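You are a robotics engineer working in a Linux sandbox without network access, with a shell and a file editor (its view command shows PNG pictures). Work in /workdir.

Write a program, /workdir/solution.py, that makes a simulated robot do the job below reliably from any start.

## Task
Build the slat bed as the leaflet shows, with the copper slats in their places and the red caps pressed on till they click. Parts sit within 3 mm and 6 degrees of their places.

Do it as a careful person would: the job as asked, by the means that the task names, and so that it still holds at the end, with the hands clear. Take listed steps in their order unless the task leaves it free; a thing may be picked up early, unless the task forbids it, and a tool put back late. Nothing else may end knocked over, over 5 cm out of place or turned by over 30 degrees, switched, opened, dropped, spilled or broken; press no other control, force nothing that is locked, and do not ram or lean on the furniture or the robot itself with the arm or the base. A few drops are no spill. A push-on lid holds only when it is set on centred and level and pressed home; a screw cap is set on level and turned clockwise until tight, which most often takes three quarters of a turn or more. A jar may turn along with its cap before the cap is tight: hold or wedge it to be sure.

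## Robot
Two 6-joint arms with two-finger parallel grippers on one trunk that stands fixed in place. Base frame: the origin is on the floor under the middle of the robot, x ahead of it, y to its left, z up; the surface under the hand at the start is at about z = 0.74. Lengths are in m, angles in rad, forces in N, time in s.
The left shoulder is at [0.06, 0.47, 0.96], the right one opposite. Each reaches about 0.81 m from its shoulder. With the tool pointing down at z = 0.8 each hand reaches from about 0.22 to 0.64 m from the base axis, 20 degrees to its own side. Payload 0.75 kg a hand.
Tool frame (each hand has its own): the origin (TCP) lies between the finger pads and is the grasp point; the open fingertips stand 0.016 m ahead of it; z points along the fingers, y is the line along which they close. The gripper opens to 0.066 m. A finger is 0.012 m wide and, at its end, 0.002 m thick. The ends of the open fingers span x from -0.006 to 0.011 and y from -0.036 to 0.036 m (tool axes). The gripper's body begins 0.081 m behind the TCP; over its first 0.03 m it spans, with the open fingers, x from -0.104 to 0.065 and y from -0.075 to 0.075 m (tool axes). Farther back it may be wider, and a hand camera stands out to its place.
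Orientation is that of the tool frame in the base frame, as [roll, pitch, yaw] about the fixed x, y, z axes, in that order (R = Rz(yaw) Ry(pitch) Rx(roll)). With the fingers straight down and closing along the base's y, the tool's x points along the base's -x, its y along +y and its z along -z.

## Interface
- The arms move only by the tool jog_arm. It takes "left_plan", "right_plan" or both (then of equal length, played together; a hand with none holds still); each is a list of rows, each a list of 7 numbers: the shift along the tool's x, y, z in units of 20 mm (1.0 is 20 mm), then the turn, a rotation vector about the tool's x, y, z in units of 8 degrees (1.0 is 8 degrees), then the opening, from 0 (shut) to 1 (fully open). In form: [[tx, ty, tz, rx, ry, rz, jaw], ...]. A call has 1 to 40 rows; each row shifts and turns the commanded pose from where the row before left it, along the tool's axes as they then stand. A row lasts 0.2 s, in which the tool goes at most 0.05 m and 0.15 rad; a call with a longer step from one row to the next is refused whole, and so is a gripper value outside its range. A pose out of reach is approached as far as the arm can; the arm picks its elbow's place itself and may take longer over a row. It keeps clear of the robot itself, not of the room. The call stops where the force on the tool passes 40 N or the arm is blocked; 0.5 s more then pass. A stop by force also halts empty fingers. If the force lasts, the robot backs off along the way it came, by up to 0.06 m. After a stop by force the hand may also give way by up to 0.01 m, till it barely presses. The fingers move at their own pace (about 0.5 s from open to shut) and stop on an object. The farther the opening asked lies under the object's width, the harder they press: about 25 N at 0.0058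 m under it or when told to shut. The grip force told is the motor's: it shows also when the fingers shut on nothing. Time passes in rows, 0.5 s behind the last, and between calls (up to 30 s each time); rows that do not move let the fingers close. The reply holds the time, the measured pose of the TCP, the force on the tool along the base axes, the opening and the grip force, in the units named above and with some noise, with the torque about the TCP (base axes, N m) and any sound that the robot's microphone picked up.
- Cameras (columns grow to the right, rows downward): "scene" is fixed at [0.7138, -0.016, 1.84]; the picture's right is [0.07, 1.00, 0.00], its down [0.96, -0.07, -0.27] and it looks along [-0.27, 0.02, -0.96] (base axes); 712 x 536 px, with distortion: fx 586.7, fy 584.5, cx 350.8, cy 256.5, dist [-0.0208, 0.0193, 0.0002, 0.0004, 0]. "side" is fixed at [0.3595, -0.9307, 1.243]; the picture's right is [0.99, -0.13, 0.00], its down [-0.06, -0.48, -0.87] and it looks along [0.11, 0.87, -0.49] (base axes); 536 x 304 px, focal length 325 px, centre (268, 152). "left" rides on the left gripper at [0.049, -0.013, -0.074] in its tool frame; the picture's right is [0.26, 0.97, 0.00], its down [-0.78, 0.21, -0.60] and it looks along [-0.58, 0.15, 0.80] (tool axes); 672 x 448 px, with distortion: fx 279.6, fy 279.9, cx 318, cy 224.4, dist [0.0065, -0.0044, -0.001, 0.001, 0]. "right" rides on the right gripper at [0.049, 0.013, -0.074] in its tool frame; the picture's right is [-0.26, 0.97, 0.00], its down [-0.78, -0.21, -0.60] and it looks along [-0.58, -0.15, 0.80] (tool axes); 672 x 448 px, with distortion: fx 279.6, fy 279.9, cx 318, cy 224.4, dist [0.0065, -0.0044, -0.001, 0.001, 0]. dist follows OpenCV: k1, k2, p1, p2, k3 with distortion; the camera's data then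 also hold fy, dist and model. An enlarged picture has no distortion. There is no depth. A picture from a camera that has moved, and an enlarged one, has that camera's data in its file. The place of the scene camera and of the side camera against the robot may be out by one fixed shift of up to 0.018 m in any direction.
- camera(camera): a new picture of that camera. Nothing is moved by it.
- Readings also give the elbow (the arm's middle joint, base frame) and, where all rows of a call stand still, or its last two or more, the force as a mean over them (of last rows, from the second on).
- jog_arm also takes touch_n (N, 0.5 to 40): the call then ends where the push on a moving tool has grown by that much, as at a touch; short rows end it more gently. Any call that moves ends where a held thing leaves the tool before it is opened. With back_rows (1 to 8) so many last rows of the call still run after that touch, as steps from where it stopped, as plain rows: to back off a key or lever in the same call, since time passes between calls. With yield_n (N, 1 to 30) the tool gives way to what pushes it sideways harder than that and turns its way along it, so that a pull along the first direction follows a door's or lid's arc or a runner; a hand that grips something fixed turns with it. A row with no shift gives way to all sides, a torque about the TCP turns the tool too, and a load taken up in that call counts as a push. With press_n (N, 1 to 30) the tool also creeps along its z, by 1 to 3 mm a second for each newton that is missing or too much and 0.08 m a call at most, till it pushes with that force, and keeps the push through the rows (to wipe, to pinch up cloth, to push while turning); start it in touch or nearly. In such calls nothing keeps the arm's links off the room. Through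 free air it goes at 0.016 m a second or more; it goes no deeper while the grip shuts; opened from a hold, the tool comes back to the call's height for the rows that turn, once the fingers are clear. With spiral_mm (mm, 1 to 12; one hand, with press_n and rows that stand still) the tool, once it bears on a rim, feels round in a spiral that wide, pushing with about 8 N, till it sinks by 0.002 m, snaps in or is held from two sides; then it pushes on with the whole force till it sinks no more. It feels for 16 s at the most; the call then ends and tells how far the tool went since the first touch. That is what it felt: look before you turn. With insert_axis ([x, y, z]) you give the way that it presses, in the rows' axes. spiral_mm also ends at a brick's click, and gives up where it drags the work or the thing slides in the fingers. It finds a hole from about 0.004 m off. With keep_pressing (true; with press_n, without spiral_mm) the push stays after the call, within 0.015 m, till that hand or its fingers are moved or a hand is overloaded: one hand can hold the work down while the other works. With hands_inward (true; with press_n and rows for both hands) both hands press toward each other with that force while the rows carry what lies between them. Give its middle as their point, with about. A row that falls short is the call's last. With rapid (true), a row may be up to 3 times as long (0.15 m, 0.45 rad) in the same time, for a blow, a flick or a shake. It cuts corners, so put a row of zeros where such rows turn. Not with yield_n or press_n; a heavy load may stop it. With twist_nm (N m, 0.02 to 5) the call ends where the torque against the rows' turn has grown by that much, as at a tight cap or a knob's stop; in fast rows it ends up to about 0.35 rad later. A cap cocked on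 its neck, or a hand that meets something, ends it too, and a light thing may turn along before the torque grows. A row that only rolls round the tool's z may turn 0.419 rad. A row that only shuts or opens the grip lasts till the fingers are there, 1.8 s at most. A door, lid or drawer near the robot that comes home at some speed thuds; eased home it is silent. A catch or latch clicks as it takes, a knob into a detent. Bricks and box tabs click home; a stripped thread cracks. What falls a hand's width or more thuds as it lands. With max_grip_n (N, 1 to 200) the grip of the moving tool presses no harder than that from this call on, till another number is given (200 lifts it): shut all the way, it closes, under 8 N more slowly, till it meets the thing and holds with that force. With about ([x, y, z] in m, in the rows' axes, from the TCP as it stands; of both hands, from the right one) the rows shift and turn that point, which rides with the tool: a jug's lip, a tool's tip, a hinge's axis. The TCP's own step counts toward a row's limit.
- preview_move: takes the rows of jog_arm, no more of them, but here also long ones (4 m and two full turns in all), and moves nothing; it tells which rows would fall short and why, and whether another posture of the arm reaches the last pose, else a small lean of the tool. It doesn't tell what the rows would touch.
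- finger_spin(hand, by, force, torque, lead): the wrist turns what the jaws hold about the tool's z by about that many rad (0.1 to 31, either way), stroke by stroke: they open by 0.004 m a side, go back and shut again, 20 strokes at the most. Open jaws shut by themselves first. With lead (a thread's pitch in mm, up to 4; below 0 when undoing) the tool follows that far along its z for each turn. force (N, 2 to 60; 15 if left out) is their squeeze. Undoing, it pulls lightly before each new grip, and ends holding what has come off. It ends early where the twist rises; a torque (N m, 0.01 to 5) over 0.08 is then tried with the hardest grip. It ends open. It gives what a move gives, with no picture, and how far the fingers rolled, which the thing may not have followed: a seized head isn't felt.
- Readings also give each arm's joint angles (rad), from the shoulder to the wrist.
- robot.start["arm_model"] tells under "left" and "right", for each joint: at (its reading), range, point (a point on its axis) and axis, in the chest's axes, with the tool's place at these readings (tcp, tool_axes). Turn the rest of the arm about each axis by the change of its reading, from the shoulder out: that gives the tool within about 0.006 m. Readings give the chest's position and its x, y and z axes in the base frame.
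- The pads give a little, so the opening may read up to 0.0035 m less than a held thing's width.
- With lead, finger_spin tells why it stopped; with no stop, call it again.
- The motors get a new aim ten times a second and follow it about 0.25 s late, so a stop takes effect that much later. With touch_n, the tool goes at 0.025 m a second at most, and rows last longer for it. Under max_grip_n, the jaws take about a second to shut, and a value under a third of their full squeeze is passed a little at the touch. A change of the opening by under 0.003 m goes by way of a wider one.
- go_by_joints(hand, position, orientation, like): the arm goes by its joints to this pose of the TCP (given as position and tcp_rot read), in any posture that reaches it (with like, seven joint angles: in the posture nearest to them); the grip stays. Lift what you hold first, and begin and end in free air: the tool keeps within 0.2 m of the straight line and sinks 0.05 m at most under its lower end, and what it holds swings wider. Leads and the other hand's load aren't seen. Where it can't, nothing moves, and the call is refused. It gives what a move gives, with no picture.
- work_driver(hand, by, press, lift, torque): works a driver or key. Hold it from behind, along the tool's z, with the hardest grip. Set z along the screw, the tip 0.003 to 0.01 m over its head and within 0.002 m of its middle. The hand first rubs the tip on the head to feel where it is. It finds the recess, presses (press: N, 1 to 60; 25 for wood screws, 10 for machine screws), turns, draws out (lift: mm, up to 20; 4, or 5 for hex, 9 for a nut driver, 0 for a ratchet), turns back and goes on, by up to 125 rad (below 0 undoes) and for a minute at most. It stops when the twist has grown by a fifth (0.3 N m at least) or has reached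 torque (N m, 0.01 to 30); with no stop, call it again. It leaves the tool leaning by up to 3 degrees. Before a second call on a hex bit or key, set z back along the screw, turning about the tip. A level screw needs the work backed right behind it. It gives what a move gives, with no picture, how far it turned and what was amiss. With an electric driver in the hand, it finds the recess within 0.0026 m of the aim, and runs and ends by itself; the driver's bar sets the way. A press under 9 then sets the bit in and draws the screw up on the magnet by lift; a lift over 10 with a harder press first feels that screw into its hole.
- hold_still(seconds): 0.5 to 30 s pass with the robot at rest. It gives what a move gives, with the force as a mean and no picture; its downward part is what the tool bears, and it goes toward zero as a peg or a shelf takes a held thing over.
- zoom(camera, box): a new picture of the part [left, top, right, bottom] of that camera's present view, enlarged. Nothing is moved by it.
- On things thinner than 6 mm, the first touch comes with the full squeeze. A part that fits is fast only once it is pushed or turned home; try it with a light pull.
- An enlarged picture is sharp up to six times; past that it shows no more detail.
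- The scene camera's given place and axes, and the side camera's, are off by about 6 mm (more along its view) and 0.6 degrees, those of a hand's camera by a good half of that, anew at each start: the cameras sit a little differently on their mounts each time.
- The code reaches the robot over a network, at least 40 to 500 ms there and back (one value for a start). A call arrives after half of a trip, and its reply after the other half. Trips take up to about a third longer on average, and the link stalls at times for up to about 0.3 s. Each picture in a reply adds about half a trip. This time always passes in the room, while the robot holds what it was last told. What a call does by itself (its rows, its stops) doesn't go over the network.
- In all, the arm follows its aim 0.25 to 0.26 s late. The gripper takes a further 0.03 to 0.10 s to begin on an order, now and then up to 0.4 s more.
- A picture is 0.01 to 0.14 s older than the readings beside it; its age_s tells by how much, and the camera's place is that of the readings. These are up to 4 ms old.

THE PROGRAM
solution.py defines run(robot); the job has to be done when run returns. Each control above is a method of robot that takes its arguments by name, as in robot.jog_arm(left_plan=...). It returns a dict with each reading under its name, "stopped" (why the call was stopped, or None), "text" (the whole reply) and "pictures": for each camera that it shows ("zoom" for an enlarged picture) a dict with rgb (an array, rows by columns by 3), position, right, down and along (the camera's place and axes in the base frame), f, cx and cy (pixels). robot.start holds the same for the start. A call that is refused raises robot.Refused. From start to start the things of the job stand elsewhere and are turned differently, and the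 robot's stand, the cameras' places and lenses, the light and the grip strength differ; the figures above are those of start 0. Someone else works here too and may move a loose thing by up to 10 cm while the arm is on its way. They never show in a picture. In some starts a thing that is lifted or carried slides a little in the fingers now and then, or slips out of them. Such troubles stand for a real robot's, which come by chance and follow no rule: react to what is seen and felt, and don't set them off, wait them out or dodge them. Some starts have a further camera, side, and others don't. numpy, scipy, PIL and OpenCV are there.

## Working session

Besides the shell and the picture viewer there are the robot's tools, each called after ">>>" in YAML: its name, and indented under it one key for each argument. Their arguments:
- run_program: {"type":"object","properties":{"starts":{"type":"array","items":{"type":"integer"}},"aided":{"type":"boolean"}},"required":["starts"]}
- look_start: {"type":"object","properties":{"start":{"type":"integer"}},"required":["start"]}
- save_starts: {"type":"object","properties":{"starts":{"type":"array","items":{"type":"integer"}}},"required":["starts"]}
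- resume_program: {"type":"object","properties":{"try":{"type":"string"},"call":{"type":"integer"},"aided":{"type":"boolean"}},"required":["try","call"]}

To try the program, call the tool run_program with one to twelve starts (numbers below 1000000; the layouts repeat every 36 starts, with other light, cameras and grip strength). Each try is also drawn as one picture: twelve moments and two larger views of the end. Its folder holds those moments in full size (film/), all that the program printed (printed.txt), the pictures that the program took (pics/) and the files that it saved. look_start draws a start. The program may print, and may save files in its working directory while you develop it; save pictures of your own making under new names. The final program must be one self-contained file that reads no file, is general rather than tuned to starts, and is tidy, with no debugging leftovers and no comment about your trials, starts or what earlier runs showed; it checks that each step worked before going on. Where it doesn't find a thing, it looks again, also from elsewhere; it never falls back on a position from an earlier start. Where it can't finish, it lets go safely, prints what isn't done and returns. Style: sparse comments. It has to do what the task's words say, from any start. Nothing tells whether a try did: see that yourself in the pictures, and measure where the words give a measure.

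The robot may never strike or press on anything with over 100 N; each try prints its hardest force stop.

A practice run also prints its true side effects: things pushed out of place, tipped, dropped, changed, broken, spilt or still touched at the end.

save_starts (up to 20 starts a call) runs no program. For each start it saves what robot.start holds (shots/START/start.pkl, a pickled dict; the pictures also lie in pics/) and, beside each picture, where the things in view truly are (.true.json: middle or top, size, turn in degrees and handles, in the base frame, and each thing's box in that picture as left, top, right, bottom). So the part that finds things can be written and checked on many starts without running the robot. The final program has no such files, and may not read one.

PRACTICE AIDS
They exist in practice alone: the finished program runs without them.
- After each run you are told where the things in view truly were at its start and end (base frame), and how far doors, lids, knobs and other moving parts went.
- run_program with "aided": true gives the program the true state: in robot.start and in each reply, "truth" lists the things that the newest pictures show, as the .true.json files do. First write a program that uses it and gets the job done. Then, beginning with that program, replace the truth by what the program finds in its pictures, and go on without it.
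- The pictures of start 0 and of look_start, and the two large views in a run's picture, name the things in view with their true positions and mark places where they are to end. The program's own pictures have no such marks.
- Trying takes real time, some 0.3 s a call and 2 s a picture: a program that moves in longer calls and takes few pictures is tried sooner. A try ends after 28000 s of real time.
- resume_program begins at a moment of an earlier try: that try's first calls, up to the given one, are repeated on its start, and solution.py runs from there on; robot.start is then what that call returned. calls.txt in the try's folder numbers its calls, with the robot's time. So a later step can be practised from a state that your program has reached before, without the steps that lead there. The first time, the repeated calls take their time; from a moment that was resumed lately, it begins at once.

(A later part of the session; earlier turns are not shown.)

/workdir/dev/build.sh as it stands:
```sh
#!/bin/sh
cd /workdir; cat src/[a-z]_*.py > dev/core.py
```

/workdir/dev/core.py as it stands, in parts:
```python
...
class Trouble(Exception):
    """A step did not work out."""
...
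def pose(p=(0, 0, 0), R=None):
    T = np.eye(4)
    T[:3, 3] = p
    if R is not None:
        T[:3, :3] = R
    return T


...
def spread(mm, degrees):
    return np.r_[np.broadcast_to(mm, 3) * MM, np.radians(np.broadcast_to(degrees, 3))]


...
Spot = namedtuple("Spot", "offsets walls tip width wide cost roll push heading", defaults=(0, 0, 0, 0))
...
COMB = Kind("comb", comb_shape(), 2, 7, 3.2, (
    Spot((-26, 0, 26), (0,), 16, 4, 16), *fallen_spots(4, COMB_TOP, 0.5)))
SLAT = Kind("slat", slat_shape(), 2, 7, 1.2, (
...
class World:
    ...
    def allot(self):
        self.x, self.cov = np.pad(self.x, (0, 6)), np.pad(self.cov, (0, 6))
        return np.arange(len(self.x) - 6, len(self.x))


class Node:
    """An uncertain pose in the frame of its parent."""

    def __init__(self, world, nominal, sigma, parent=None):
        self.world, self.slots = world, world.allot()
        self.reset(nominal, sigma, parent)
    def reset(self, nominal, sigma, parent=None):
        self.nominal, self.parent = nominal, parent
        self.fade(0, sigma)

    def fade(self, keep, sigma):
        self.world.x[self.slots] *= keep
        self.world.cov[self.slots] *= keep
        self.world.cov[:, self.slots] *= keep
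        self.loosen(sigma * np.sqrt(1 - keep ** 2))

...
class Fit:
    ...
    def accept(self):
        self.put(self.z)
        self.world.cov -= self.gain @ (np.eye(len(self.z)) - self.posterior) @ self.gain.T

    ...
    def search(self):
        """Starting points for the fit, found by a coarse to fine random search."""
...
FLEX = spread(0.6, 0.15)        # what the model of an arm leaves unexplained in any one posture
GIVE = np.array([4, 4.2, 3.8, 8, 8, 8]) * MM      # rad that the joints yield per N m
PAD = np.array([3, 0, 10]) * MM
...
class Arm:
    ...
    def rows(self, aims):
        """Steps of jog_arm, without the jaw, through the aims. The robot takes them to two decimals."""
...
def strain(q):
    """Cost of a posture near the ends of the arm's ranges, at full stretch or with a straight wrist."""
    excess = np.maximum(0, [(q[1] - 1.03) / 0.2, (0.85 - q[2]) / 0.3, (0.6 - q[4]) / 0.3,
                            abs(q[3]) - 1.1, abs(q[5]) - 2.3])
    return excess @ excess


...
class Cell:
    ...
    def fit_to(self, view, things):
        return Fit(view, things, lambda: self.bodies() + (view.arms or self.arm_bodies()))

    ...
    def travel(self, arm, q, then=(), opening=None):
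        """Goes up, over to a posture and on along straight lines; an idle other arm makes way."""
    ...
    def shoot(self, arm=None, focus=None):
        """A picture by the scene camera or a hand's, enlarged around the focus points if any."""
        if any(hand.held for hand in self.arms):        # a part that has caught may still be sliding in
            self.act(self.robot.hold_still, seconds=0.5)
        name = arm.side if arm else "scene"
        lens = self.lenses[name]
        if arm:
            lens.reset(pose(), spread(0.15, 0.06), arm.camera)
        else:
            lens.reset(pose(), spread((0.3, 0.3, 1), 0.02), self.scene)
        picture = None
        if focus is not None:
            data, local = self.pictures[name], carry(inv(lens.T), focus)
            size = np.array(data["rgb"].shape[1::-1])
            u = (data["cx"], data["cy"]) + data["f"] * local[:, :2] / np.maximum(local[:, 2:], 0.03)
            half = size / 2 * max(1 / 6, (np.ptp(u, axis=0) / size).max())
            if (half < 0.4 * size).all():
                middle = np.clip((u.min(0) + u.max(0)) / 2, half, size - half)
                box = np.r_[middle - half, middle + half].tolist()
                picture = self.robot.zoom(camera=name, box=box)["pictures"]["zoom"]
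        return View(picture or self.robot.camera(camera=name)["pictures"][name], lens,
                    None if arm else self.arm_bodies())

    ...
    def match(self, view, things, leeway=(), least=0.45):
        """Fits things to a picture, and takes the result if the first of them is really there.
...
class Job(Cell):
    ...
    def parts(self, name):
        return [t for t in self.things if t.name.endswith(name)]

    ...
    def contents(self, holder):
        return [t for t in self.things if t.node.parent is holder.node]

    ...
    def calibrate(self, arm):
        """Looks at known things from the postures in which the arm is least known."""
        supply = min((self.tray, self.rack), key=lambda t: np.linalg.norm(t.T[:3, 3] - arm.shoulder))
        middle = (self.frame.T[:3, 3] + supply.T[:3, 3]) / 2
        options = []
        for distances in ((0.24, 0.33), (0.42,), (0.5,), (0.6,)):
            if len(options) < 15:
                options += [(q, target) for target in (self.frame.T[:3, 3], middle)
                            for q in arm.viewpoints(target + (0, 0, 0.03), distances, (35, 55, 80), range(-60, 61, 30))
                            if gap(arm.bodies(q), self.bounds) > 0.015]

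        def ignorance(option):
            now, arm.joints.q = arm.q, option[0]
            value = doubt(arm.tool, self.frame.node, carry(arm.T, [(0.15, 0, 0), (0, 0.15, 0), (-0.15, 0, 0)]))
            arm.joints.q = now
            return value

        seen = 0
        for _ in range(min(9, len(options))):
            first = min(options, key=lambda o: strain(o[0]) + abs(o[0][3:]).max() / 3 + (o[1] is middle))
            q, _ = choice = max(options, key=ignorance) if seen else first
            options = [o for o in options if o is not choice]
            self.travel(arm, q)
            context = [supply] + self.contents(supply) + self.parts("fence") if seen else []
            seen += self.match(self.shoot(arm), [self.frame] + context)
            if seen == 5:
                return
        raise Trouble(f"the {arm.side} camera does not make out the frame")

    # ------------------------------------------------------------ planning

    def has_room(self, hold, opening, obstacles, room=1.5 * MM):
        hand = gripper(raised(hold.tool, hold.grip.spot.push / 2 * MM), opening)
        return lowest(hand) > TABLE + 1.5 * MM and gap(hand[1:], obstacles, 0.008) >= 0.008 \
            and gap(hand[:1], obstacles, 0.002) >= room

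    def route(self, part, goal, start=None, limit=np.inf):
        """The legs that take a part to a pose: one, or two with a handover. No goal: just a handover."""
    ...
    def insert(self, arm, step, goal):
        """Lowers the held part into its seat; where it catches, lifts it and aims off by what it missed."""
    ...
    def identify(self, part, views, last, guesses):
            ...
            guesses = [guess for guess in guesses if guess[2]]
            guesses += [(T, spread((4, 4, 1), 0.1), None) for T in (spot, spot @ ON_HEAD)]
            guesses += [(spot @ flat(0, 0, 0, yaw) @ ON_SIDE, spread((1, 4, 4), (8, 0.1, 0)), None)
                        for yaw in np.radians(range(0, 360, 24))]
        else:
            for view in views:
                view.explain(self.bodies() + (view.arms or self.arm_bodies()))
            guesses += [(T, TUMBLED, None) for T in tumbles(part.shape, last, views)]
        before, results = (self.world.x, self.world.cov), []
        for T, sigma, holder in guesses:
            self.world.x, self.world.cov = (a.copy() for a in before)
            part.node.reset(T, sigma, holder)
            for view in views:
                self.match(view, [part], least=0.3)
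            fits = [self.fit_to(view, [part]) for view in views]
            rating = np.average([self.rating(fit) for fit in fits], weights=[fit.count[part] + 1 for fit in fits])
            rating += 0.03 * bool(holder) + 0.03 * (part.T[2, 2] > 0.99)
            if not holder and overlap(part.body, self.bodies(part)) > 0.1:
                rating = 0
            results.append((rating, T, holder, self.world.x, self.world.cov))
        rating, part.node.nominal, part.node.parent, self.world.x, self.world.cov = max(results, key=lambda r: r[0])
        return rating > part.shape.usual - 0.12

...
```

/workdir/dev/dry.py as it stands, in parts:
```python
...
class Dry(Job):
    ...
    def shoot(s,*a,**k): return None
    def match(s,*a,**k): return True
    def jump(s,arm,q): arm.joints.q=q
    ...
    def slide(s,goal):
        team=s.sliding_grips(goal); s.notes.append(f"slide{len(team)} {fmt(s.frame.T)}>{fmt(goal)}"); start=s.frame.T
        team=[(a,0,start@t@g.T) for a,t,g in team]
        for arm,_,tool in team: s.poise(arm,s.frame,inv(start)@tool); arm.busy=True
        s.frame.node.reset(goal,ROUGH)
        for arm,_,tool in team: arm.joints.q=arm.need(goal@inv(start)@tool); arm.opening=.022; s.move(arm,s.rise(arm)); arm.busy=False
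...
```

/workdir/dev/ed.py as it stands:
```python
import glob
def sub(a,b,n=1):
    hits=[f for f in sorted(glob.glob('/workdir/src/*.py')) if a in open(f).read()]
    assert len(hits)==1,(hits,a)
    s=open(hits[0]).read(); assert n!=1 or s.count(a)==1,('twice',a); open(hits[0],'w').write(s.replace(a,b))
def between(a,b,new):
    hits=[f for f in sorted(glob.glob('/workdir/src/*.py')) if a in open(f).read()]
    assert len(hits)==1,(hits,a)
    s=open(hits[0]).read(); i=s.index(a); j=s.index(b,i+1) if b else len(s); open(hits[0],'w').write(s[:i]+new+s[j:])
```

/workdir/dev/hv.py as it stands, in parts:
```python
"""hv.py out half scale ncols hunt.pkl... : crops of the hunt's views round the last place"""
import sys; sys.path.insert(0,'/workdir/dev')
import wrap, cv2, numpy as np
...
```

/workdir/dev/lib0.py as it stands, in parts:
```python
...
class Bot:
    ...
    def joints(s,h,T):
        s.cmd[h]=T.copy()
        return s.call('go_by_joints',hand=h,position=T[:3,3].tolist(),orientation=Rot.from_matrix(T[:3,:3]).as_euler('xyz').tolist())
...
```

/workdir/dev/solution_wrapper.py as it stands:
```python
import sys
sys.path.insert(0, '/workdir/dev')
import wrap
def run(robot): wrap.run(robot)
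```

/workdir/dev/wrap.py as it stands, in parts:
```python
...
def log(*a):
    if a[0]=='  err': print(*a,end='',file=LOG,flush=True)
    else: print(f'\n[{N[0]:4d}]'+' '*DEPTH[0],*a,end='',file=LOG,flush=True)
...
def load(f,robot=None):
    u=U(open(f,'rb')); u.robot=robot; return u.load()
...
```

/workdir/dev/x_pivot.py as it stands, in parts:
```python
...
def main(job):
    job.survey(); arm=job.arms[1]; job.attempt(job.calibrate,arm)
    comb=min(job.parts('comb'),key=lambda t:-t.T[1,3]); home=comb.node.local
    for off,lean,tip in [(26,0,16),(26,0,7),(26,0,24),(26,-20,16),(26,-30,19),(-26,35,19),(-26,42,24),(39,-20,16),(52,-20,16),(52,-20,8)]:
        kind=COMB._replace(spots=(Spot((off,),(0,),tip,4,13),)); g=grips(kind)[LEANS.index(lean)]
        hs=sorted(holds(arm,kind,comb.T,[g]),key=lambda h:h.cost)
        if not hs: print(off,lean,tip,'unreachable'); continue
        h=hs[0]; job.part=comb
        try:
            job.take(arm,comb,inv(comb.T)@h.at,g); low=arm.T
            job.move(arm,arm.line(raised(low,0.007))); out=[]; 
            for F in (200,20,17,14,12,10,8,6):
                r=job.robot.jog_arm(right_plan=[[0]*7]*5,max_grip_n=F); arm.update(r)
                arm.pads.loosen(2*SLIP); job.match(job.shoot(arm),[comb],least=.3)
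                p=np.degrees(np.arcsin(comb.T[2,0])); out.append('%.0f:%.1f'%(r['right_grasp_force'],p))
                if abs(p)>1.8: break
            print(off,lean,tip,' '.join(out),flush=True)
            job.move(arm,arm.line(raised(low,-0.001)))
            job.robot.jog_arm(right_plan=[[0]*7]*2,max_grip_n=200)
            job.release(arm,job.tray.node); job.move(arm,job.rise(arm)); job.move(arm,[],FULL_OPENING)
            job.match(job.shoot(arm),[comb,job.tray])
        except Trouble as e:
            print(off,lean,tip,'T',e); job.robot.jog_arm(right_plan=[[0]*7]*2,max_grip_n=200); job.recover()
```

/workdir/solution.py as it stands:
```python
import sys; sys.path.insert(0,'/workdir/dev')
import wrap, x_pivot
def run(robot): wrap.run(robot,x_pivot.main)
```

View /workdir/v/a.png

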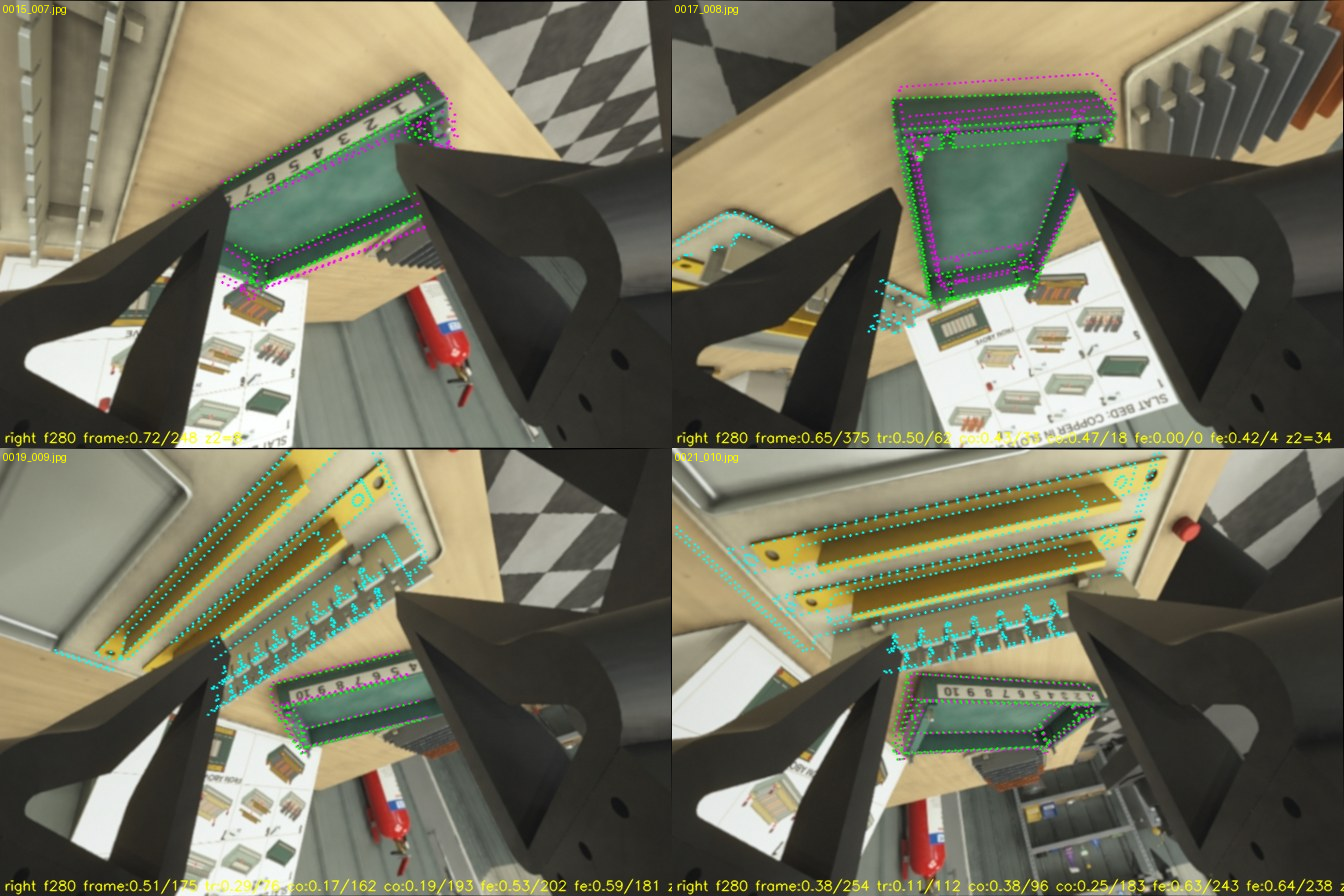

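```bash
cd /workdir; cat > /tmp/e4.py <<'E'
from ed import *
sub('''        return np.arange(len(self.x) - 6, len(self.x))
''','''        return np.arange(len(self.x) - 6, len(self.x))

    def save(self):
        return self.x.copy(), self.cov.copy()

    def restore(self, saved):
        self.x, self.cov = (a.copy() for a in saved)
''')
sub('''        before, results = (self.world.x, self.world.cov), []
        for T, sigma, holder in guesses:
            self.world.x, self.world.cov = (a.copy() for a in before)
''','''        before, results = self.world.save(), []
        for T, sigma, holder in guesses:
            self.world.restore(before)
''')
sub('''            results.append((rating, T, holder, self.world.x, self.world.cov))
        rating, part.node.nominal, part.node.parent, self.world.x, self.world.cov = max(results, key=lambda r: r[0])
''','''            results.append((rating, T, holder, self.world.save()))
        rating, part.node.nominal, part.node.parent, best = max(results, key=lambda r: r[0])
        self.world.restore(best)
''')
sub("            lens.reset(pose(), spread(0.15, 0.06), arm.camera)\n","            lens.reset(pose(), JITTER, arm.camera)\n")
sub("GIVE = np.array([4,","JITTER = spread(0.15, 0.06)     # and what it leaves unexplained in any one picture\nGIVE = np.array([4,")
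between("        seen = 0\n        for _ in range(min(9, len(options))):","    # ------------------------------------------------------------ planning",'''        prior, shots = self.world.save(), []
        things = [self.frame, supply] + self.contents(supply) + self.parts("fence")
        for _ in range(min(6, len(options))):
            first = min(options, key=lambda o: strain(o[0]) + abs(o[0][3:]).max() / 3 + (o[1] is middle))
            q, _ = choice = max(options, key=ignorance) if shots else first
            options = [o for o in options if o is not choice]
            self.travel(arm, q)
            shots.append((arm.q, self.shoot(arm)))
            self.match(shots[-1][1], things if shots[1:] else things[:1])

        # A wrong first fit misleads all later ones, so each picture gets its turn to be the first.
        results = [self.replay(arm, prior, shots[i:] + shots[:i], things) for i in range(len(shots))]
        rating, best = max(results, key=lambda r: r[0], default=(0, prior))
        self.world.restore(best if rating > 0.55 else prior)
        arm.tool.fade(0, FLEX)
        if rating <= 0.55:
            raise Trouble(f"the {arm.side} camera does not make out the frame")

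    def replay(self, arm, prior, shots, things):
        """How well pictures taken in earlier postures fit in this order, and the estimate they give."""
        now, ratings = arm.q, []
        self.world.restore(prior)
        for arm.joints.q, view in shots:
            arm.tool.fade(0, FLEX)
            view.node.reset(pose(), JITTER, arm.camera)
            fit = self.fit_to(view, things if ratings else things[:1])
            ratings.append(self.rating(fit) - 0.002 * fit.z @ fit.z)
            if ratings[-1] > 0.5:
                fit.accept()
        arm.joints.q = now
        return np.mean(ratings), self.world.save()

''')
E
PYTHONPATH=$PYTHONPATH:dev python /tmp/e4.py; sh dev/build.sh
cat > dev/t60.py <<'E'
import sys,time,glob,re; sys.path.insert(0,'/workdir/dev')
from hv import *; import core
def seqs(run):
    out=[]; on=False
    for l in open(f'runs/{run}/log.txt'):
        if ' calibrate' in l: on=True; out.append((l.split()[-1],[]))
        if on and re.search(r' (find|place_frame|take|fit pan)',l): break
        m=re.search(r'fit (\d{4}_\d+) (left|right)',l)
        if on and m: out[-1][1].append(m[1])
    return out
for run in sys.argv[1:]:
  for side,fs in seqs(run):
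    job=None; shots=[]
    for f in fs[:6]:
        j,view,things,png=wrap.load(f'runs/{run}/f/{f}.pkl'); job=job or j
        arm=job.arms[side=='right']; view.node=job.lenses[side]; view.__dict__.setdefault('arms',None); view.unexplained=True
        view.rgb=cv2.imdecode(np.frombuffer(png,'u1'),1); view.log=cv2.GaussianBlur(np.log(view.rgb.astype('f4')+12),(0,0),.7); view.maps={}
        shots.append((j.arms[side=='right'].q,view))
    supply=min((job.tray,job.rack),key=lambda t:np.linalg.norm(t.T[:3,3]-arm.shoulder))
    things=[job.frame,supply]+job.contents(supply)+job.parts('fence'); prior=job.world.save(); res=[]; t=time.time()
    for i in range(len(shots)):
        r,s=job.replay(arm,prior,shots[i:]+shots[:i],things); res.append('%.3f(%.0f,%.0f)'%(r,*(job.frame.T[:2,3]*1e3)))
    print(run,side,' '.join(res),'%.0fs'%(time.time()-t),flush=True)
E
PYTHONPATH=$PYTHONPATH:dev python dev/t60.py 031_start57 028_start122 030_start57 030_start60 030_start56
```

```text
031_start57 right 0.523(498,3) 0.633(487,-0) 0.635(488,-1) 0.649(488,0) 0.642(488,-0) 0.640(489,-1) 8s
028_start122 left 0.605(643,-119) 0.627(642,-119) 0.620(643,-119) 0.624(643,-120) 0.622(643,-118) 8s
028_start122 right 0.726(650,-109) 0.728(650,-110) 0.729(649,-110) 0.727(650,-109) 0.724(650,-110) 5s
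030_start57 left 0.664(486,-2) 0.657(486,-1) 0.657(487,-0) 0.659(485,-2) 0.660(485,-2) 8s
030_start57 right 0.637(490,0) 0.637(490,0) 0.650(490,0) 0.660(489,-1) 0.636(491,-0) 6s
030_start60 left 0.673(503,-22) 0.678(502,-21) 0.670(502,-21) 0.683(503,-22) 0.680(503,-22) 8s
030_start60 right 0.804(505,-20) 0.805(505,-20) 0.795(505,-20) 0.809(505,-20) 0.803(505,-20) 6s
030_start56 left 0.684(512,27) 0.688(510,27) 0.659(511,28) 0.688(511,26) 0.680(511,27) 8s
030_start56 right 0.679(514,30) 0.594(518,27) 0.676(514,30) 0.674(514,31) 0.677(514,30) 6s
```

>>> run_program:
  starts: [57]

```text
start 57: the program ran to its end; ended at 436 s after 251 calls; force stops 0; side effects: none; picture: runs/032_start57/film.png
truly, at the start (base frame, m): slat frame middle [0.481, 0.002, 0.773], turned -28.0 degrees; slag pan middle [0.537, -0.407, 0.755], turned 0.0 degrees; slat comb middle [0.485, -0.217, 0.768], turned 0.0 degrees; slat comb middle [0.485, -0.247, 0.768], turned 0.0 degrees; steel slat middle [0.476, 0.333, 0.769], turned 4.0 degrees; steel slat middle [0.477, 0.307, 0.769], turned 4.0 degrees; copper slat middle [0.469, 0.437, 0.769], turned 4.0 degrees; steel slat middle [0.479, 0.281, 0.769], turned 4.0 degrees; copper slat middle [0.471, 0.411, 0.769], turned 4.0 degrees; copper slat middle [0.473, 0.385, 0.769], turned 4.0 degrees; steel slat middle [0.481, 0.255, 0.769], turned 4.0 degrees; copper slat middle [0.474, 0.359, 0.769], turned 4.0 degrees; steel slat middle [0.482, 0.229, 0.769], turned 4.0 degrees; steel slat middle [0.484, 0.203, 0.769], turned 4.0 degrees; fence middle [0.485, -0.29, 0.763], turned 0.0 degrees; fence middle [0.485, -0.335, 0.763], turned 0.0 degrees
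truly, at the end (base frame, m): slat frame middle [0.481, 0.002, 0.773], turned -28.0 degrees; slag pan middle [0.537, -0.407, 0.755], turned 0.0 degrees; slat comb middle [0.513, -0.213, 0.776], turned -3.0 degrees; slat comb middle [0.485, -0.247, 0.768], turned 0.0 degrees; steel slat middle [0.476, 0.333, 0.769], turned 4.0 degrees; steel slat middle [0.477, 0.307, 0.769], turned 4.0 degrees; copper slat middle [0.469, 0.437, 0.769], turned 4.0 degrees; steel slat middle [0.479, 0.281, 0.769], turned 4.0 degrees; copper slat middle [0.471, 0.411, 0.769], turned 4.0 degrees; copper slat middle [0.473, 0.385, 0.769], turned 4.0 degrees; steel slat middle [0.481, 0.255, 0.769], turned 4.0 degrees; copper slat middle [0.474, 0.359, 0.769], turned 4.0 degrees; steel slat middle [0.482, 0.229, 0.769], turned 4.0 degrees; steel slat middle [0.484, 0.203, 0.769], turned 4.0 degrees; fence middle [0.485, -0.29, 0.763], turned 0.0 degrees; fence middle [0.485, -0.335, 0.763], turned 0.0 degrees
26 0 16 24:1.5 24:1.7 14:1.8
26 0 7 24:1.0 24:1.1 14:1.5 15:1.7 12:2.1
26 0 24 24:1.2 24:1.5 15:1.5 15:1.9
26 -20 16 24:-0.7 24:-0.9 15:-0.9 14:-0.2 12:-0.5 9:0.2 10:0.2 8:0.5
26 -30 19 24:-0.7 24:-0.9 15:-1.0 15:-1.1 12:0.0 10:1.1 10:1.3 7:1.9
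-26 35 19 24:0.4 24:0.6 14:-0.5 14:-0.9 12:-1.2 9:-5.9
-26 42 24 24:-3.1
39 -20 16 24:2.8
52 -20 16 24:4.4
52 -20 8 24:3.9
calls 251 sim 436s real 350s todo 19
```

```bash
cd /workdir; cp dev/solution_wrapper.py solution.py; cat > /tmp/e5.py <<'E'
from ed import *
sub("    Spot((-26, 0, 26), (0,), 16, 4, 16), *fallen","    Spot((-26, 0, 26), (0,), 16, 4, 16), Spot((-26, 26), (0,), 19, 4, 15, 0.3), *fallen")
E
PYTHONPATH=$PYTHONPATH:dev python /tmp/e5.py; sh dev/build.sh; for j in 1 2 3; do J=$j PYTHONPATH=$PYTHONPATH:dev python dev/dry.py 2 4 7 8 9 10 12 13 15 21 26 29 2>&1 | sed 's/slide[12] ([^)]*)>([^)]*)//; s/r>up\[[^]]*\]//g; s/rows.*[0-9]s$//; s/Rpin//g; s/fakecap//; s/edge[-+0-9]*//; s/pa0.[0-9]//; s/  */ /g' | cut -c1-100 | tr '\n' '|'; echo; done
```

```text
(no output)
```

```bash
cd /workdir; sed -i 's/^    def match(s,\*a,\*\*k): return True/&\n    def replay(s,arm,prior,*a): s.kept=s.world.x[arm.tool.slots]; return 1,prior/' dev/dry.py; cat > dev/dq.sh <<'E'
#!/bin/sh
# dq.sh jitter layouts... : short dry run
j=$1; shift; J=$j PYTHONPATH=$PYTHONPATH:/workdir/dev python /workdir/dev/dry.py "$@" 2>&1 | sed 's/slide[12] ([^)]*)>([^)]*)//; s/r>up\[[^]]*\]//g; s/rows[0-9]*//; s/ [0-9]*s$//; s/Rpin//g; s/fakecap//; s/edge[-+0-9]*//; s/pa0.[0-9]//; s/ca0.[0-9]//; s/fe0.[0-9]//; s/  */ /g' | cut -c1-110 | tail -36 | tr '\n' '|' | cut -c1-1800; echo
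E
for j in 1 2 3; do sh dev/dq.sh $j 2 4 7 8 9 10 12 13 15 21 26 29; done
```

```text
 2 ok ho0 co0.6 sl0.5 fe1.0 | 4 ok ho2 co0.7 sl1.4 | 7 ok ho1 co1.7 sl1.7 fe1.1 | 8 ok ho1 co2.1 sl0.8 fe1.1 | 9 ok ho1 co1.9 sl0.6 fe1.6 |10 ok ho1 co1.2 sl0.6 |12 ok ho0 co1.0 sl0.6 fe1.0 |13 ok ho1 co1.3 sl0.5 |15 ok ho2 co0.7 sl0.6 |21 ok ho5 co0.6 sl1.6 fe1.5 |26 ok ho1 co1.3 sl0.7 |29 ok ho1 co1.9 sl1.1 fe1.1 |

 2 ok ho1 co0.8 sl0.8 fe1.1 | 4 ok ho2 co0.7 sl1.5 fe1.1 | 7 ok ho2 co0.7 sl1.5 fe1.1 | 8 ok ho0 co0.9 sl0.9 fe1.6 | 9 ok ho2 co0.7 sl0.4 fe1.1 |10 ok ho1 co1.4 sl0.5 |12 ok ho0 co0.6 sl0.5 |13 ok ho1 co1.6 sl0.8 |15 ok ho2 co0.7 sl0.5 |21 ok ho6 co0.6 sl1.1 fe1.5 |26 ok ho1 co0.8 sl0.9 |29 ok ho1 co1.6 sl0.6 fe1.1 |

 2 ok ho1 co0.6 sl0.6 fe1.1 | 4 ok ho2 co0.7 sl1.7 | 7 ok ho1 co1.7 sl1.0 fe1.1 | 8 ok ho1 co1.2 sl1.1 fe1.1 | 9 ok ho1 co1.6 sl0.5 fe1.1 |10 ok ho1 co1.5 sl0.5 fe1.1 |12 ok ho1 co1.1 sl0.8 fe1.1 |13 ok ho1 co2.1 sl0.5 |15 ok ho2 co0.8 sl0.6 |21 ok ho5 co0.6 sl1.5 fe1.5 |26 ok ho1 co1.1 sl0.8 |29 ok ho1 co2.0 sl0.7 fe1.1 |
```

>>> run_program:
  starts: [129,95,76,51,61,64,68,70]

```text
start 129: the program ran to its end; ended at 1476 s after 636 calls; force stops 0; side effects: none; picture: runs/033_start129/film.png
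truly, at the start (base frame, m): slat frame middle [0.481, 0.002, 0.773], turned -28.0 degrees; slag pan middle [0.537, -0.407, 0.755], turned 0.0 degrees; slat comb middle [0.485, -0.217, 0.768], turned 0.0 degrees; slat comb middle [0.485, -0.247, 0.768], turned 0.0 degrees; steel slat middle [0.476, 0.333, 0.769], turned 4.0 degrees; steel slat middle [0.477, 0.307, 0.769], turned 4.0 degrees; copper slat middle [0.469, 0.437, 0.769], turned 4.0 degrees; steel slat middle [0.479, 0.281, 0.769], turned 4.0 degrees; copper slat middle [0.471, 0.411, 0.769], turned 4.0 degrees; copper slat middle [0.473, 0.385, 0.769], turned 4.0 degrees; steel slat middle [0.481, 0.255, 0.769], turned 4.0 degrees; copper slat middle [0.474, 0.359, 0.769], turned 4.0 degrees; steel slat middle [0.482, 0.229, 0.769], turned 4.0 degrees; steel slat middle [0.484, 0.203, 0.769], turned 4.0 degrees; fence middle [0.485, -0.29, 0.763], turned 0.0 degrees; fence middle [0.485, -0.335, 0.763], turned 0.0 degrees
truly, at the end (base frame, m): slat frame middle [0.404, 0.057, 0.773], turned -26.0 degrees; slag pan middle [0.404, 0.059, 0.757], turned 154.0 degrees; slat comb middle [0.428, 0.104, 0.768], turned 154.0 degrees; slat comb middle [0.38, 0.009, 0.768], turned -26.0 degrees; steel slat middle [0.509, 0.005, 0.79], turned 63.0 degrees; steel slat middle [0.486, 0.016, 0.79], turned 63.0 degrees; copper slat middle [0.463, 0.029, 0.79], turned 63.0 degrees; steel slat middle [0.44, 0.039, 0.79], turned 63.0 degrees; copper slat middle [0.417, 0.051, 0.79], turned -116.0 degrees; copper slat middle [0.393, 0.062, 0.79], turned -116.0 degrees; steel slat middle [0.37, 0.074, 0.79], turned 64.0 degrees; copper slat middle [0.346, 0.085, 0.79], turned -117.0 degrees; steel slat middle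 [0.323, 0.097, 0.79], turned 63.0 degrees; steel slat middle [0.3, 0.108, 0.79], turned 64.0 degrees; fence middle [0.438, 0.124, 0.808], turned -26.0 degrees; fence middle [0.37, -0.011, 0.808], turned -26.0 degrees
[71] T: left hand out of reach, approached as far as the arm can: row 1 (row 1: the arm can't take
calls 636 sim 1476s real 1555s todo 0

start 95: the program ran to its end; ended at 1309 s after 568 calls; force stops 0; side effects: none; picture: runs/033_start95/film.png
truly, at the start (base frame, m): slat frame middle [0.421, -0.092, 0.773], turned 172.0 degrees; slag pan middle [0.514, -0.504, 0.755], turned 0.0 degrees; slat comb middle [0.463, -0.314, 0.768], turned 0.0 degrees; slat comb middle [0.463, -0.344, 0.768], turned 0.0 degrees; steel slat middle [0.437, 0.231, 0.769], turned 19.0 degrees; steel slat middle [0.446, 0.206, 0.769], turned 19.0 degrees; copper slat middle [0.404, 0.33, 0.769], turned 19.0 degrees; steel slat middle [0.454, 0.182, 0.769], turned 19.0 degrees; copper slat middle [0.412, 0.305, 0.769], turned 19.0 degrees; copper slat middle [0.421, 0.28, 0.769], turned 19.0 degrees; steel slat middle [0.462, 0.157, 0.769], turned 19.0 degrees; copper slat middle [0.429, 0.256, 0.769], turned 19.0 degrees; steel slat middle [0.471, 0.133, 0.769], turned 19.0 degrees; steel slat middle [0.479, 0.108, 0.769], turned 19.0 degrees; fence middle [0.463, -0.387, 0.763], turned 0.0 degrees; fence middle [0.462, -0.432, 0.763], turned 0.0 degrees
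truly, at the end (base frame, m): slat frame middle [0.421, -0.092, 0.773], turned 172.0 degrees; slag pan middle [0.422, -0.091, 0.757], turned -8.0 degrees; slat comb middle [0.428, -0.038, 0.768], turned -8.0 degrees; slat comb middle [0.414, -0.145, 0.768], turned -8.0 degrees; steel slat middle [0.537, -0.108, 0.79], turned 82.0 degrees; steel slat middle [0.512, -0.104, 0.79], turned 82.0 degrees; copper slat middle [0.486, -0.1, 0.79], turned 82.0 degrees; steel slat middle [0.46, -0.096, 0.79], turned -97.0 degrees; copper slat middle [0.434, -0.093, 0.79], turned 82.0 degrees; copper slat middle [0.409, -0.089, 0.79], turned 82.0 degrees; steel slat middle [0.383, -0.086, 0.79], turned 82.0 degrees; copper slat middle [0.357, -0.082, 0.79], turned 82.0 degrees; steel slat middle [0.331, -0.079, 0.79], turned 83.0 degrees; steel slat middle [0.306, -0.076, 0.79], turned 82.0 degrees; fence middle [0.431, -0.016, 0.808], turned -8.0 degrees; fence middle [0.411, -0.167, 0.808], turned -8.0 degrees
[224] T: stopped in row 10 (left hand): the held thing left the tool; the commanded pose is now the
calls 568 sim 1309s real 1346s todo 0

start 76: the program ran to its end; ended at 1689 s after 736 calls; force stops 0; side effects: none; picture: runs/033_start76/film.png
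truly, at the start (base frame, m): slat frame middle [0.563, 0.027, 0.773], turned 170.0 degrees; slag pan middle [0.66, -0.342, 0.755], turned 12.0 degrees; slat comb middle [0.571, -0.166, 0.768], turned 12.0 degrees; slat comb middle [0.577, -0.195, 0.768], turned 12.0 degrees; steel slat middle [0.569, 0.388, 0.769], turned -19.0 degrees; steel slat middle [0.56, 0.363, 0.769], turned -19.0 degrees; copper slat middle [0.602, 0.487, 0.769], turned -19.0 degrees; steel slat middle [0.552, 0.339, 0.769], turned -19.0 degrees; copper slat middle [0.593, 0.462, 0.769], turned -19.0 degrees; copper slat middle [0.585, 0.437, 0.769], turned -19.0 degrees; steel slat middle [0.544, 0.314, 0.769], turned -19.0 degrees; copper slat middle [0.577, 0.413, 0.769], turned -19.0 degrees; steel slat middle [0.536, 0.289, 0.769], turned -19.0 degrees; steel slat middle [0.527, 0.265, 0.769], turned -19.0 degrees; fence middle [0.585, -0.237, 0.763], turned 12.0 degrees; fence middle [0.594, -0.281, 0.763], turned 12.0 degrees
truly, at the end (base frame, m): slat frame middle [0.433, 0.025, 0.771], turned 180.0 degrees; slag pan middle [0.432, 0.027, 0.755], turned 0.0 degrees; slat comb middle [0.432, 0.08, 0.767], turned 180.0 degrees; slat comb middle [0.432, -0.029, 0.767], turned 0.0 degrees; steel slat middle [0.548, 0.026, 0.79], turned -90.0 degrees; steel slat middle [0.523, 0.026, 0.79], turned -90.0 degrees; copper slat middle [0.496, 0.026, 0.789], turned -90.0 degrees; steel slat middle [0.471, 0.026, 0.789], turned -90.0 degrees; copper slat middle [0.445, 0.026, 0.788], turned -90.0 degrees; copper slat middle [0.418, 0.026, 0.788], turned -90.0 degrees; steel slat middle [0.393, 0.025, 0.787], turned -90.0 degrees; copper slat middle [0.367, 0.025, 0.787], turned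 -90.0 degrees; steel slat middle [0.341, 0.025, 0.787], turned -90.0 degrees; steel slat middle [0.315, 0.024, 0.786], turned -90.0 degrees; fence middle [0.432, 0.101, 0.806], turned 180.0 degrees; fence middle [0.432, -0.05, 0.806], turned 0.0 degrees
[85] T: stopped in row 9 (right hand): the held thing left the tool; the commanded pose is now the
[96] T: no way to take a pan to its place
[282] T: stopped in row 11 (left hand): the held thing left the tool; the commanded pose is now the
calls 736 sim 1689s real 1828s todo 0

start 51: the program ran to its end; ended at 1503 s after 634 calls; force stops 0; side effects: none; picture: runs/033_start51/film.png
truly, at the start (base frame, m): slat frame middle [0.504, -0.014, 0.773], turned 175.0 degrees; slag pan middle [0.537, -0.407, 0.755], turned 0.0 degrees; slat comb middle [0.485, -0.217, 0.768], turned 0.0 degrees; slat comb middle [0.485, -0.247, 0.768], turned 0.0 degrees; steel slat middle [0.528, 0.333, 0.769], turned 4.0 degrees; steel slat middle [0.53, 0.307, 0.769], turned 4.0 degrees; copper slat middle [0.52, 0.437, 0.769], turned 4.0 degrees; steel slat middle [0.532, 0.281, 0.769], turned 4.0 degrees; copper slat middle [0.522, 0.411, 0.769], turned 4.0 degrees; copper slat middle [0.524, 0.385, 0.769], turned 4.0 degrees; steel slat middle [0.534, 0.255, 0.769], turned 4.0 degrees; copper slat middle [0.526, 0.359, 0.769], turned 4.0 degrees; steel slat middle [0.536, 0.229, 0.769], turned 4.0 degrees; steel slat middle [0.538, 0.203, 0.769], turned 4.0 degrees; fence middle [0.485, -0.29, 0.763], turned 0.0 degrees; fence middle [0.485, -0.335, 0.763], turned 0.0 degrees
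truly, at the end (base frame, m): slat frame middle [0.405, 0.028, 0.773], turned 175.0 degrees; slag pan middle [0.406, 0.028, 0.757], turned -5.0 degrees; slat comb middle [0.41, 0.082, 0.768], turned 176.0 degrees; slat comb middle [0.402, -0.026, 0.768], turned -4.0 degrees; steel slat middle [0.523, 0.019, 0.79], turned 86.0 degrees; steel slat middle [0.497, 0.022, 0.79], turned 86.0 degrees; copper slat middle [0.471, 0.023, 0.79], turned -95.0 degrees; steel slat middle [0.445, 0.025, 0.79], turned -94.0 degrees; copper slat middle [0.419, 0.027, 0.79], turned -94.0 degrees; copper slat middle [0.393, 0.029, 0.79], turned -94.0 degrees; steel slat middle [0.366, 0.03, 0.79], turned -94.0 degrees; copper slat middle [0.341, 0.034, 0.79], turned -94.0 degrees; steel slat middle [0.315, 0.035, 0.79], turned -94.0 degrees; steel slat middle [0.289, 0.038, 0.79], turned -94.0 degrees; fence middle [0.411, 0.104, 0.808], turned -4.0 degrees; fence middle [0.4, -0.047, 0.808], turned -4.0 degrees
[111] T: stopped in row 9 (right hand): the held thing left the tool; the commanded pose is now the
[459] T: the fingers missed the cap
calls 634 sim 1502s real 1564s todo 0

start 61: the program ran to its end; ended at 1221 s after 579 calls; force stops 0; side effects: none; picture: runs/033_start61/film.png
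truly, at the start (base frame, m): slat frame middle [0.484, -0.092, 0.773], turned 179.0 degrees; slag pan middle [0.487, -0.557, 0.755], turned 0.0 degrees; slat comb middle [0.435, -0.367, 0.768], turned 0.0 degrees; slat comb middle [0.435, -0.397, 0.768], turned 0.0 degrees; steel slat middle [0.46, 0.177, 0.769], turned -2.0 degrees; steel slat middle [0.459, 0.151, 0.769], turned -2.0 degrees; copper slat middle [0.463, 0.281, 0.769], turned -2.0 degrees; steel slat middle [0.458, 0.125, 0.769], turned -2.0 degrees; copper slat middle [0.462, 0.255, 0.769], turned -2.0 degrees; copper slat middle [0.461, 0.229, 0.769], turned -2.0 degrees; steel slat middle [0.457, 0.099, 0.769], turned -2.0 degrees; copper slat middle [0.46, 0.203, 0.769], turned -2.0 degrees; steel slat middle [0.456, 0.073, 0.769], turned -2.0 degrees; steel slat middle [0.455, 0.047, 0.769], turned -2.0 degrees; fence middle [0.435, -0.44, 0.763], turned 0.0 degrees; fence middle [0.435, -0.485, 0.763], turned 0.0 degrees
truly, at the end (base frame, m): slat frame middle [0.374, -0.083, 0.773], turned 179.0 degrees; slag pan middle [0.376, -0.083, 0.757], turned -1.0 degrees; slat comb middle [0.375, -0.029, 0.768], turned -1.0 degrees; slat comb middle [0.374, -0.137, 0.768], turned 0.0 degrees; steel slat middle [0.491, -0.085, 0.79], turned -91.0 degrees; steel slat middle [0.465, -0.084, 0.79], turned -90.0 degrees; copper slat middle [0.439, -0.083, 0.79], turned 90.0 degrees; steel slat middle [0.413, -0.083, 0.79], turned -91.0 degrees; copper slat middle [0.387, -0.083, 0.79], turned 89.0 degrees; copper slat middle [0.361, -0.083, 0.79], turned 89.0 degrees; steel slat middle [0.335, -0.082, 0.79], turned -91.0 degrees; copper slat middle [0.31, -0.083, 0.79], turned -90.0 degrees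; steel slat middle [0.283, -0.083, 0.79], turned -91.0 degrees; steel slat middle [0.257, -0.081, 0.79], turned -91.0 degrees; fence middle [0.375, -0.008, 0.808], turned -1.0 degrees; fence middle [0.373, -0.159, 0.808], turned -1.0 degrees
[552] T: the cap does not sit right
calls 579 sim 1221s real 1328s todo 0

start 64: the program ran to its end; ended at 1418 s after 643 calls; force stops 0; side effects: none; picture: runs/033_start64/film.png
truly, at the start (base frame, m): slat frame middle [0.462, -0.153, 0.773], turned -89.0 degrees; slag pan middle [0.553, -0.544, 0.755], turned 12.0 degrees; slat comb middle [0.463, -0.369, 0.768], turned 12.0 degrees; slat comb middle [0.469, -0.399, 0.768], turned 12.0 degrees; steel slat middle [0.422, 0.179, 0.769], turned 2.0 degrees; steel slat middle [0.423, 0.153, 0.769], turned 2.0 degrees; copper slat middle [0.418, 0.283, 0.769], turned 2.0 degrees; steel slat middle [0.424, 0.127, 0.769], turned 2.0 degrees; copper slat middle [0.419, 0.257, 0.769], turned 2.0 degrees; copper slat middle [0.42, 0.231, 0.769], turned 2.0 degrees; steel slat middle [0.425, 0.101, 0.769], turned 2.0 degrees; copper slat middle [0.421, 0.205, 0.769], turned 2.0 degrees; steel slat middle [0.426, 0.076, 0.769], turned 2.0 degrees; steel slat middle [0.427, 0.05, 0.769], turned 2.0 degrees; fence middle [0.478, -0.441, 0.763], turned 12.0 degrees; fence middle [0.488, -0.485, 0.763], turned 12.0 degrees
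truly, at the end (base frame, m): slat frame middle [0.462, -0.153, 0.773], turned -89.0 degrees; slag pan middle [0.462, -0.154, 0.757], turned 91.0 degrees; slat comb middle [0.408, -0.153, 0.768], turned 91.0 degrees; slat comb middle [0.516, -0.151, 0.768], turned 91.0 degrees; steel slat middle [0.459, -0.035, 0.79], turned 1.0 degrees; steel slat middle [0.46, -0.061, 0.79], turned 1.0 degrees; copper slat middle [0.461, -0.087, 0.79], turned 1.0 degrees; steel slat middle [0.461, -0.113, 0.79], turned -179.0 degrees; copper slat middle [0.461, -0.139, 0.79], turned 1.0 degrees; copper slat middle [0.461, -0.165, 0.79], turned 1.0 degrees; steel slat middle [0.463, -0.191, 0.79], turned -179.0 degrees; copper slat middle [0.463, -0.217, 0.79], turned -179.0 degrees; steel slat middle [0.463, -0.243, 0.79], turned 1.0 degrees; steel slat middle [0.464, -0.269, 0.79], turned -179.0 degrees; fence middle [0.386, -0.154, 0.808], turned 91.0 degrees; fence middle [0.537, -0.152, 0.808], turned 91.0 degrees
calls 643 sim 1418s real 1490s todo 0

start 68: the program ran to its end; ended at 1464 s after 636 calls; force stops 0; side effects: none; picture: runs/033_start68/film.png
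truly, at the start (base frame, m): slat frame middle [0.52, -0.147, 0.773], turned -91.0 degrees; slag pan middle [0.537, -0.557, 0.755], turned 0.0 degrees; slat comb middle [0.485, -0.367, 0.768], turned 0.0 degrees; slat comb middle [0.485, -0.397, 0.768], turned 0.0 degrees; steel slat middle [0.469, 0.186, 0.769], turned 2.0 degrees; steel slat middle [0.47, 0.16, 0.769], turned 2.0 degrees; copper slat middle [0.465, 0.29, 0.769], turned 2.0 degrees; steel slat middle [0.471, 0.134, 0.769], turned 2.0 degrees; copper slat middle [0.466, 0.264, 0.769], turned 2.0 degrees; copper slat middle [0.467, 0.238, 0.769], turned 2.0 degrees; steel slat middle [0.472, 0.108, 0.769], turned 2.0 degrees; copper slat middle [0.468, 0.212, 0.769], turned 2.0 degrees; steel slat middle [0.473, 0.082, 0.769], turned 2.0 degrees; steel slat middle [0.474, 0.056, 0.769], turned 2.0 degrees; fence middle [0.485, -0.44, 0.763], turned 0.0 degrees; fence middle [0.485, -0.485, 0.763], turned 0.0 degrees
truly, at the end (base frame, m): slat frame middle [0.36, -0.135, 0.773], turned -91.0 degrees; slag pan middle [0.36, -0.134, 0.757], turned 89.0 degrees; slat comb middle [0.307, -0.134, 0.768], turned 89.0 degrees; slat comb middle [0.414, -0.136, 0.768], turned 89.0 degrees; steel slat middle [0.363, -0.018, 0.79], turned -1.0 degrees; steel slat middle [0.363, -0.044, 0.79], turned -1.0 degrees; copper slat middle [0.361, -0.07, 0.79], turned 179.0 degrees; steel slat middle [0.36, -0.096, 0.79], turned -1.0 degrees; copper slat middle [0.361, -0.122, 0.79], turned 179.0 degrees; copper slat middle [0.36, -0.148, 0.79], turned -1.0 degrees; steel slat middle [0.359, -0.174, 0.79], turned -1.0 degrees; copper slat middle [0.359, -0.2, 0.79], turned 179.0 degrees; steel slat middle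 [0.358, -0.226, 0.79], turned -1.0 degrees; steel slat middle [0.358, -0.252, 0.79], turned -1.0 degrees; fence middle [0.284, -0.134, 0.808], turned 89.0 degrees; fence middle [0.437, -0.136, 0.808], turned 89.0 degrees
calls 636 sim 1464s real 1530s todo 0

start 70: the program ran to its end; ended at 1756 s after 651 calls; force stops 0; side effects: none; picture: runs/033_start70/film.png
truly, at the start (base frame, m): slat frame middle [0.613, -0.103, 0.773], turned -90.0 degrees; slag pan middle [0.649, -0.499, 0.755], turned -2.0 degrees; slat comb middle [0.604, -0.307, 0.768], turned -2.0 degrees; slat comb middle [0.603, -0.337, 0.768], turned -2.0 degrees; steel slat middle [0.593, 0.236, 0.769], turned 0.0 degrees; steel slat middle [0.593, 0.21, 0.769], turned 0.0 degrees; copper slat middle [0.593, 0.34, 0.769], turned 0.0 degrees; steel slat middle [0.593, 0.184, 0.769], turned 0.0 degrees; copper slat middle [0.593, 0.314, 0.769], turned 0.0 degrees; copper slat middle [0.593, 0.288, 0.769], turned 0.0 degrees; steel slat middle [0.593, 0.158, 0.769], turned 0.0 degrees; copper slat middle [0.593, 0.262, 0.769], turned 0.0 degrees; steel slat middle [0.593, 0.132, 0.769], turned 0.0 degrees; steel slat middle [0.593, 0.106, 0.769], turned 0.0 degrees; fence middle [0.601, -0.38, 0.763], turned -2.0 degrees; fence middle [0.6, -0.425, 0.763], turned -2.0 degrees
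truly, at the end (base frame, m): slat frame middle [0.453, -0.083, 0.773], turned -90.0 degrees; slag pan middle [0.452, -0.083, 0.757], turned 89.0 degrees; slat comb middle [0.399, -0.083, 0.768], turned 90.0 degrees; slat comb middle [0.507, -0.084, 0.768], turned 90.0 degrees; steel slat middle [0.453, 0.033, 0.79], turned 0.0 degrees; steel slat middle [0.452, 0.008, 0.79], turned 0.0 degrees; copper slat middle [0.453, -0.019, 0.79], turned 0.0 degrees; steel slat middle [0.452, -0.044, 0.79], turned 0.0 degrees; copper slat middle [0.452, -0.071, 0.79], turned 179.0 degrees; copper slat middle [0.452, -0.097, 0.79], turned 179.0 degrees; steel slat middle [0.452, -0.123, 0.79], turned 180.0 degrees; copper slat middle [0.452, -0.148, 0.79], turned 180.0 degrees; steel slat middle [0.453, -0.175, 0.79], turned 180.0 degrees; steel slat middle [0.453, -0.2, 0.79], turned 179.0 degrees; fence middle [0.377, -0.083, 0.808], turned 90.0 degrees; fence middle [0.528, -0.084, 0.808], turned 90.0 degrees
[357] T: the steel slat does not sit right
calls 651 sim 1756s real 1762s todo 0
```

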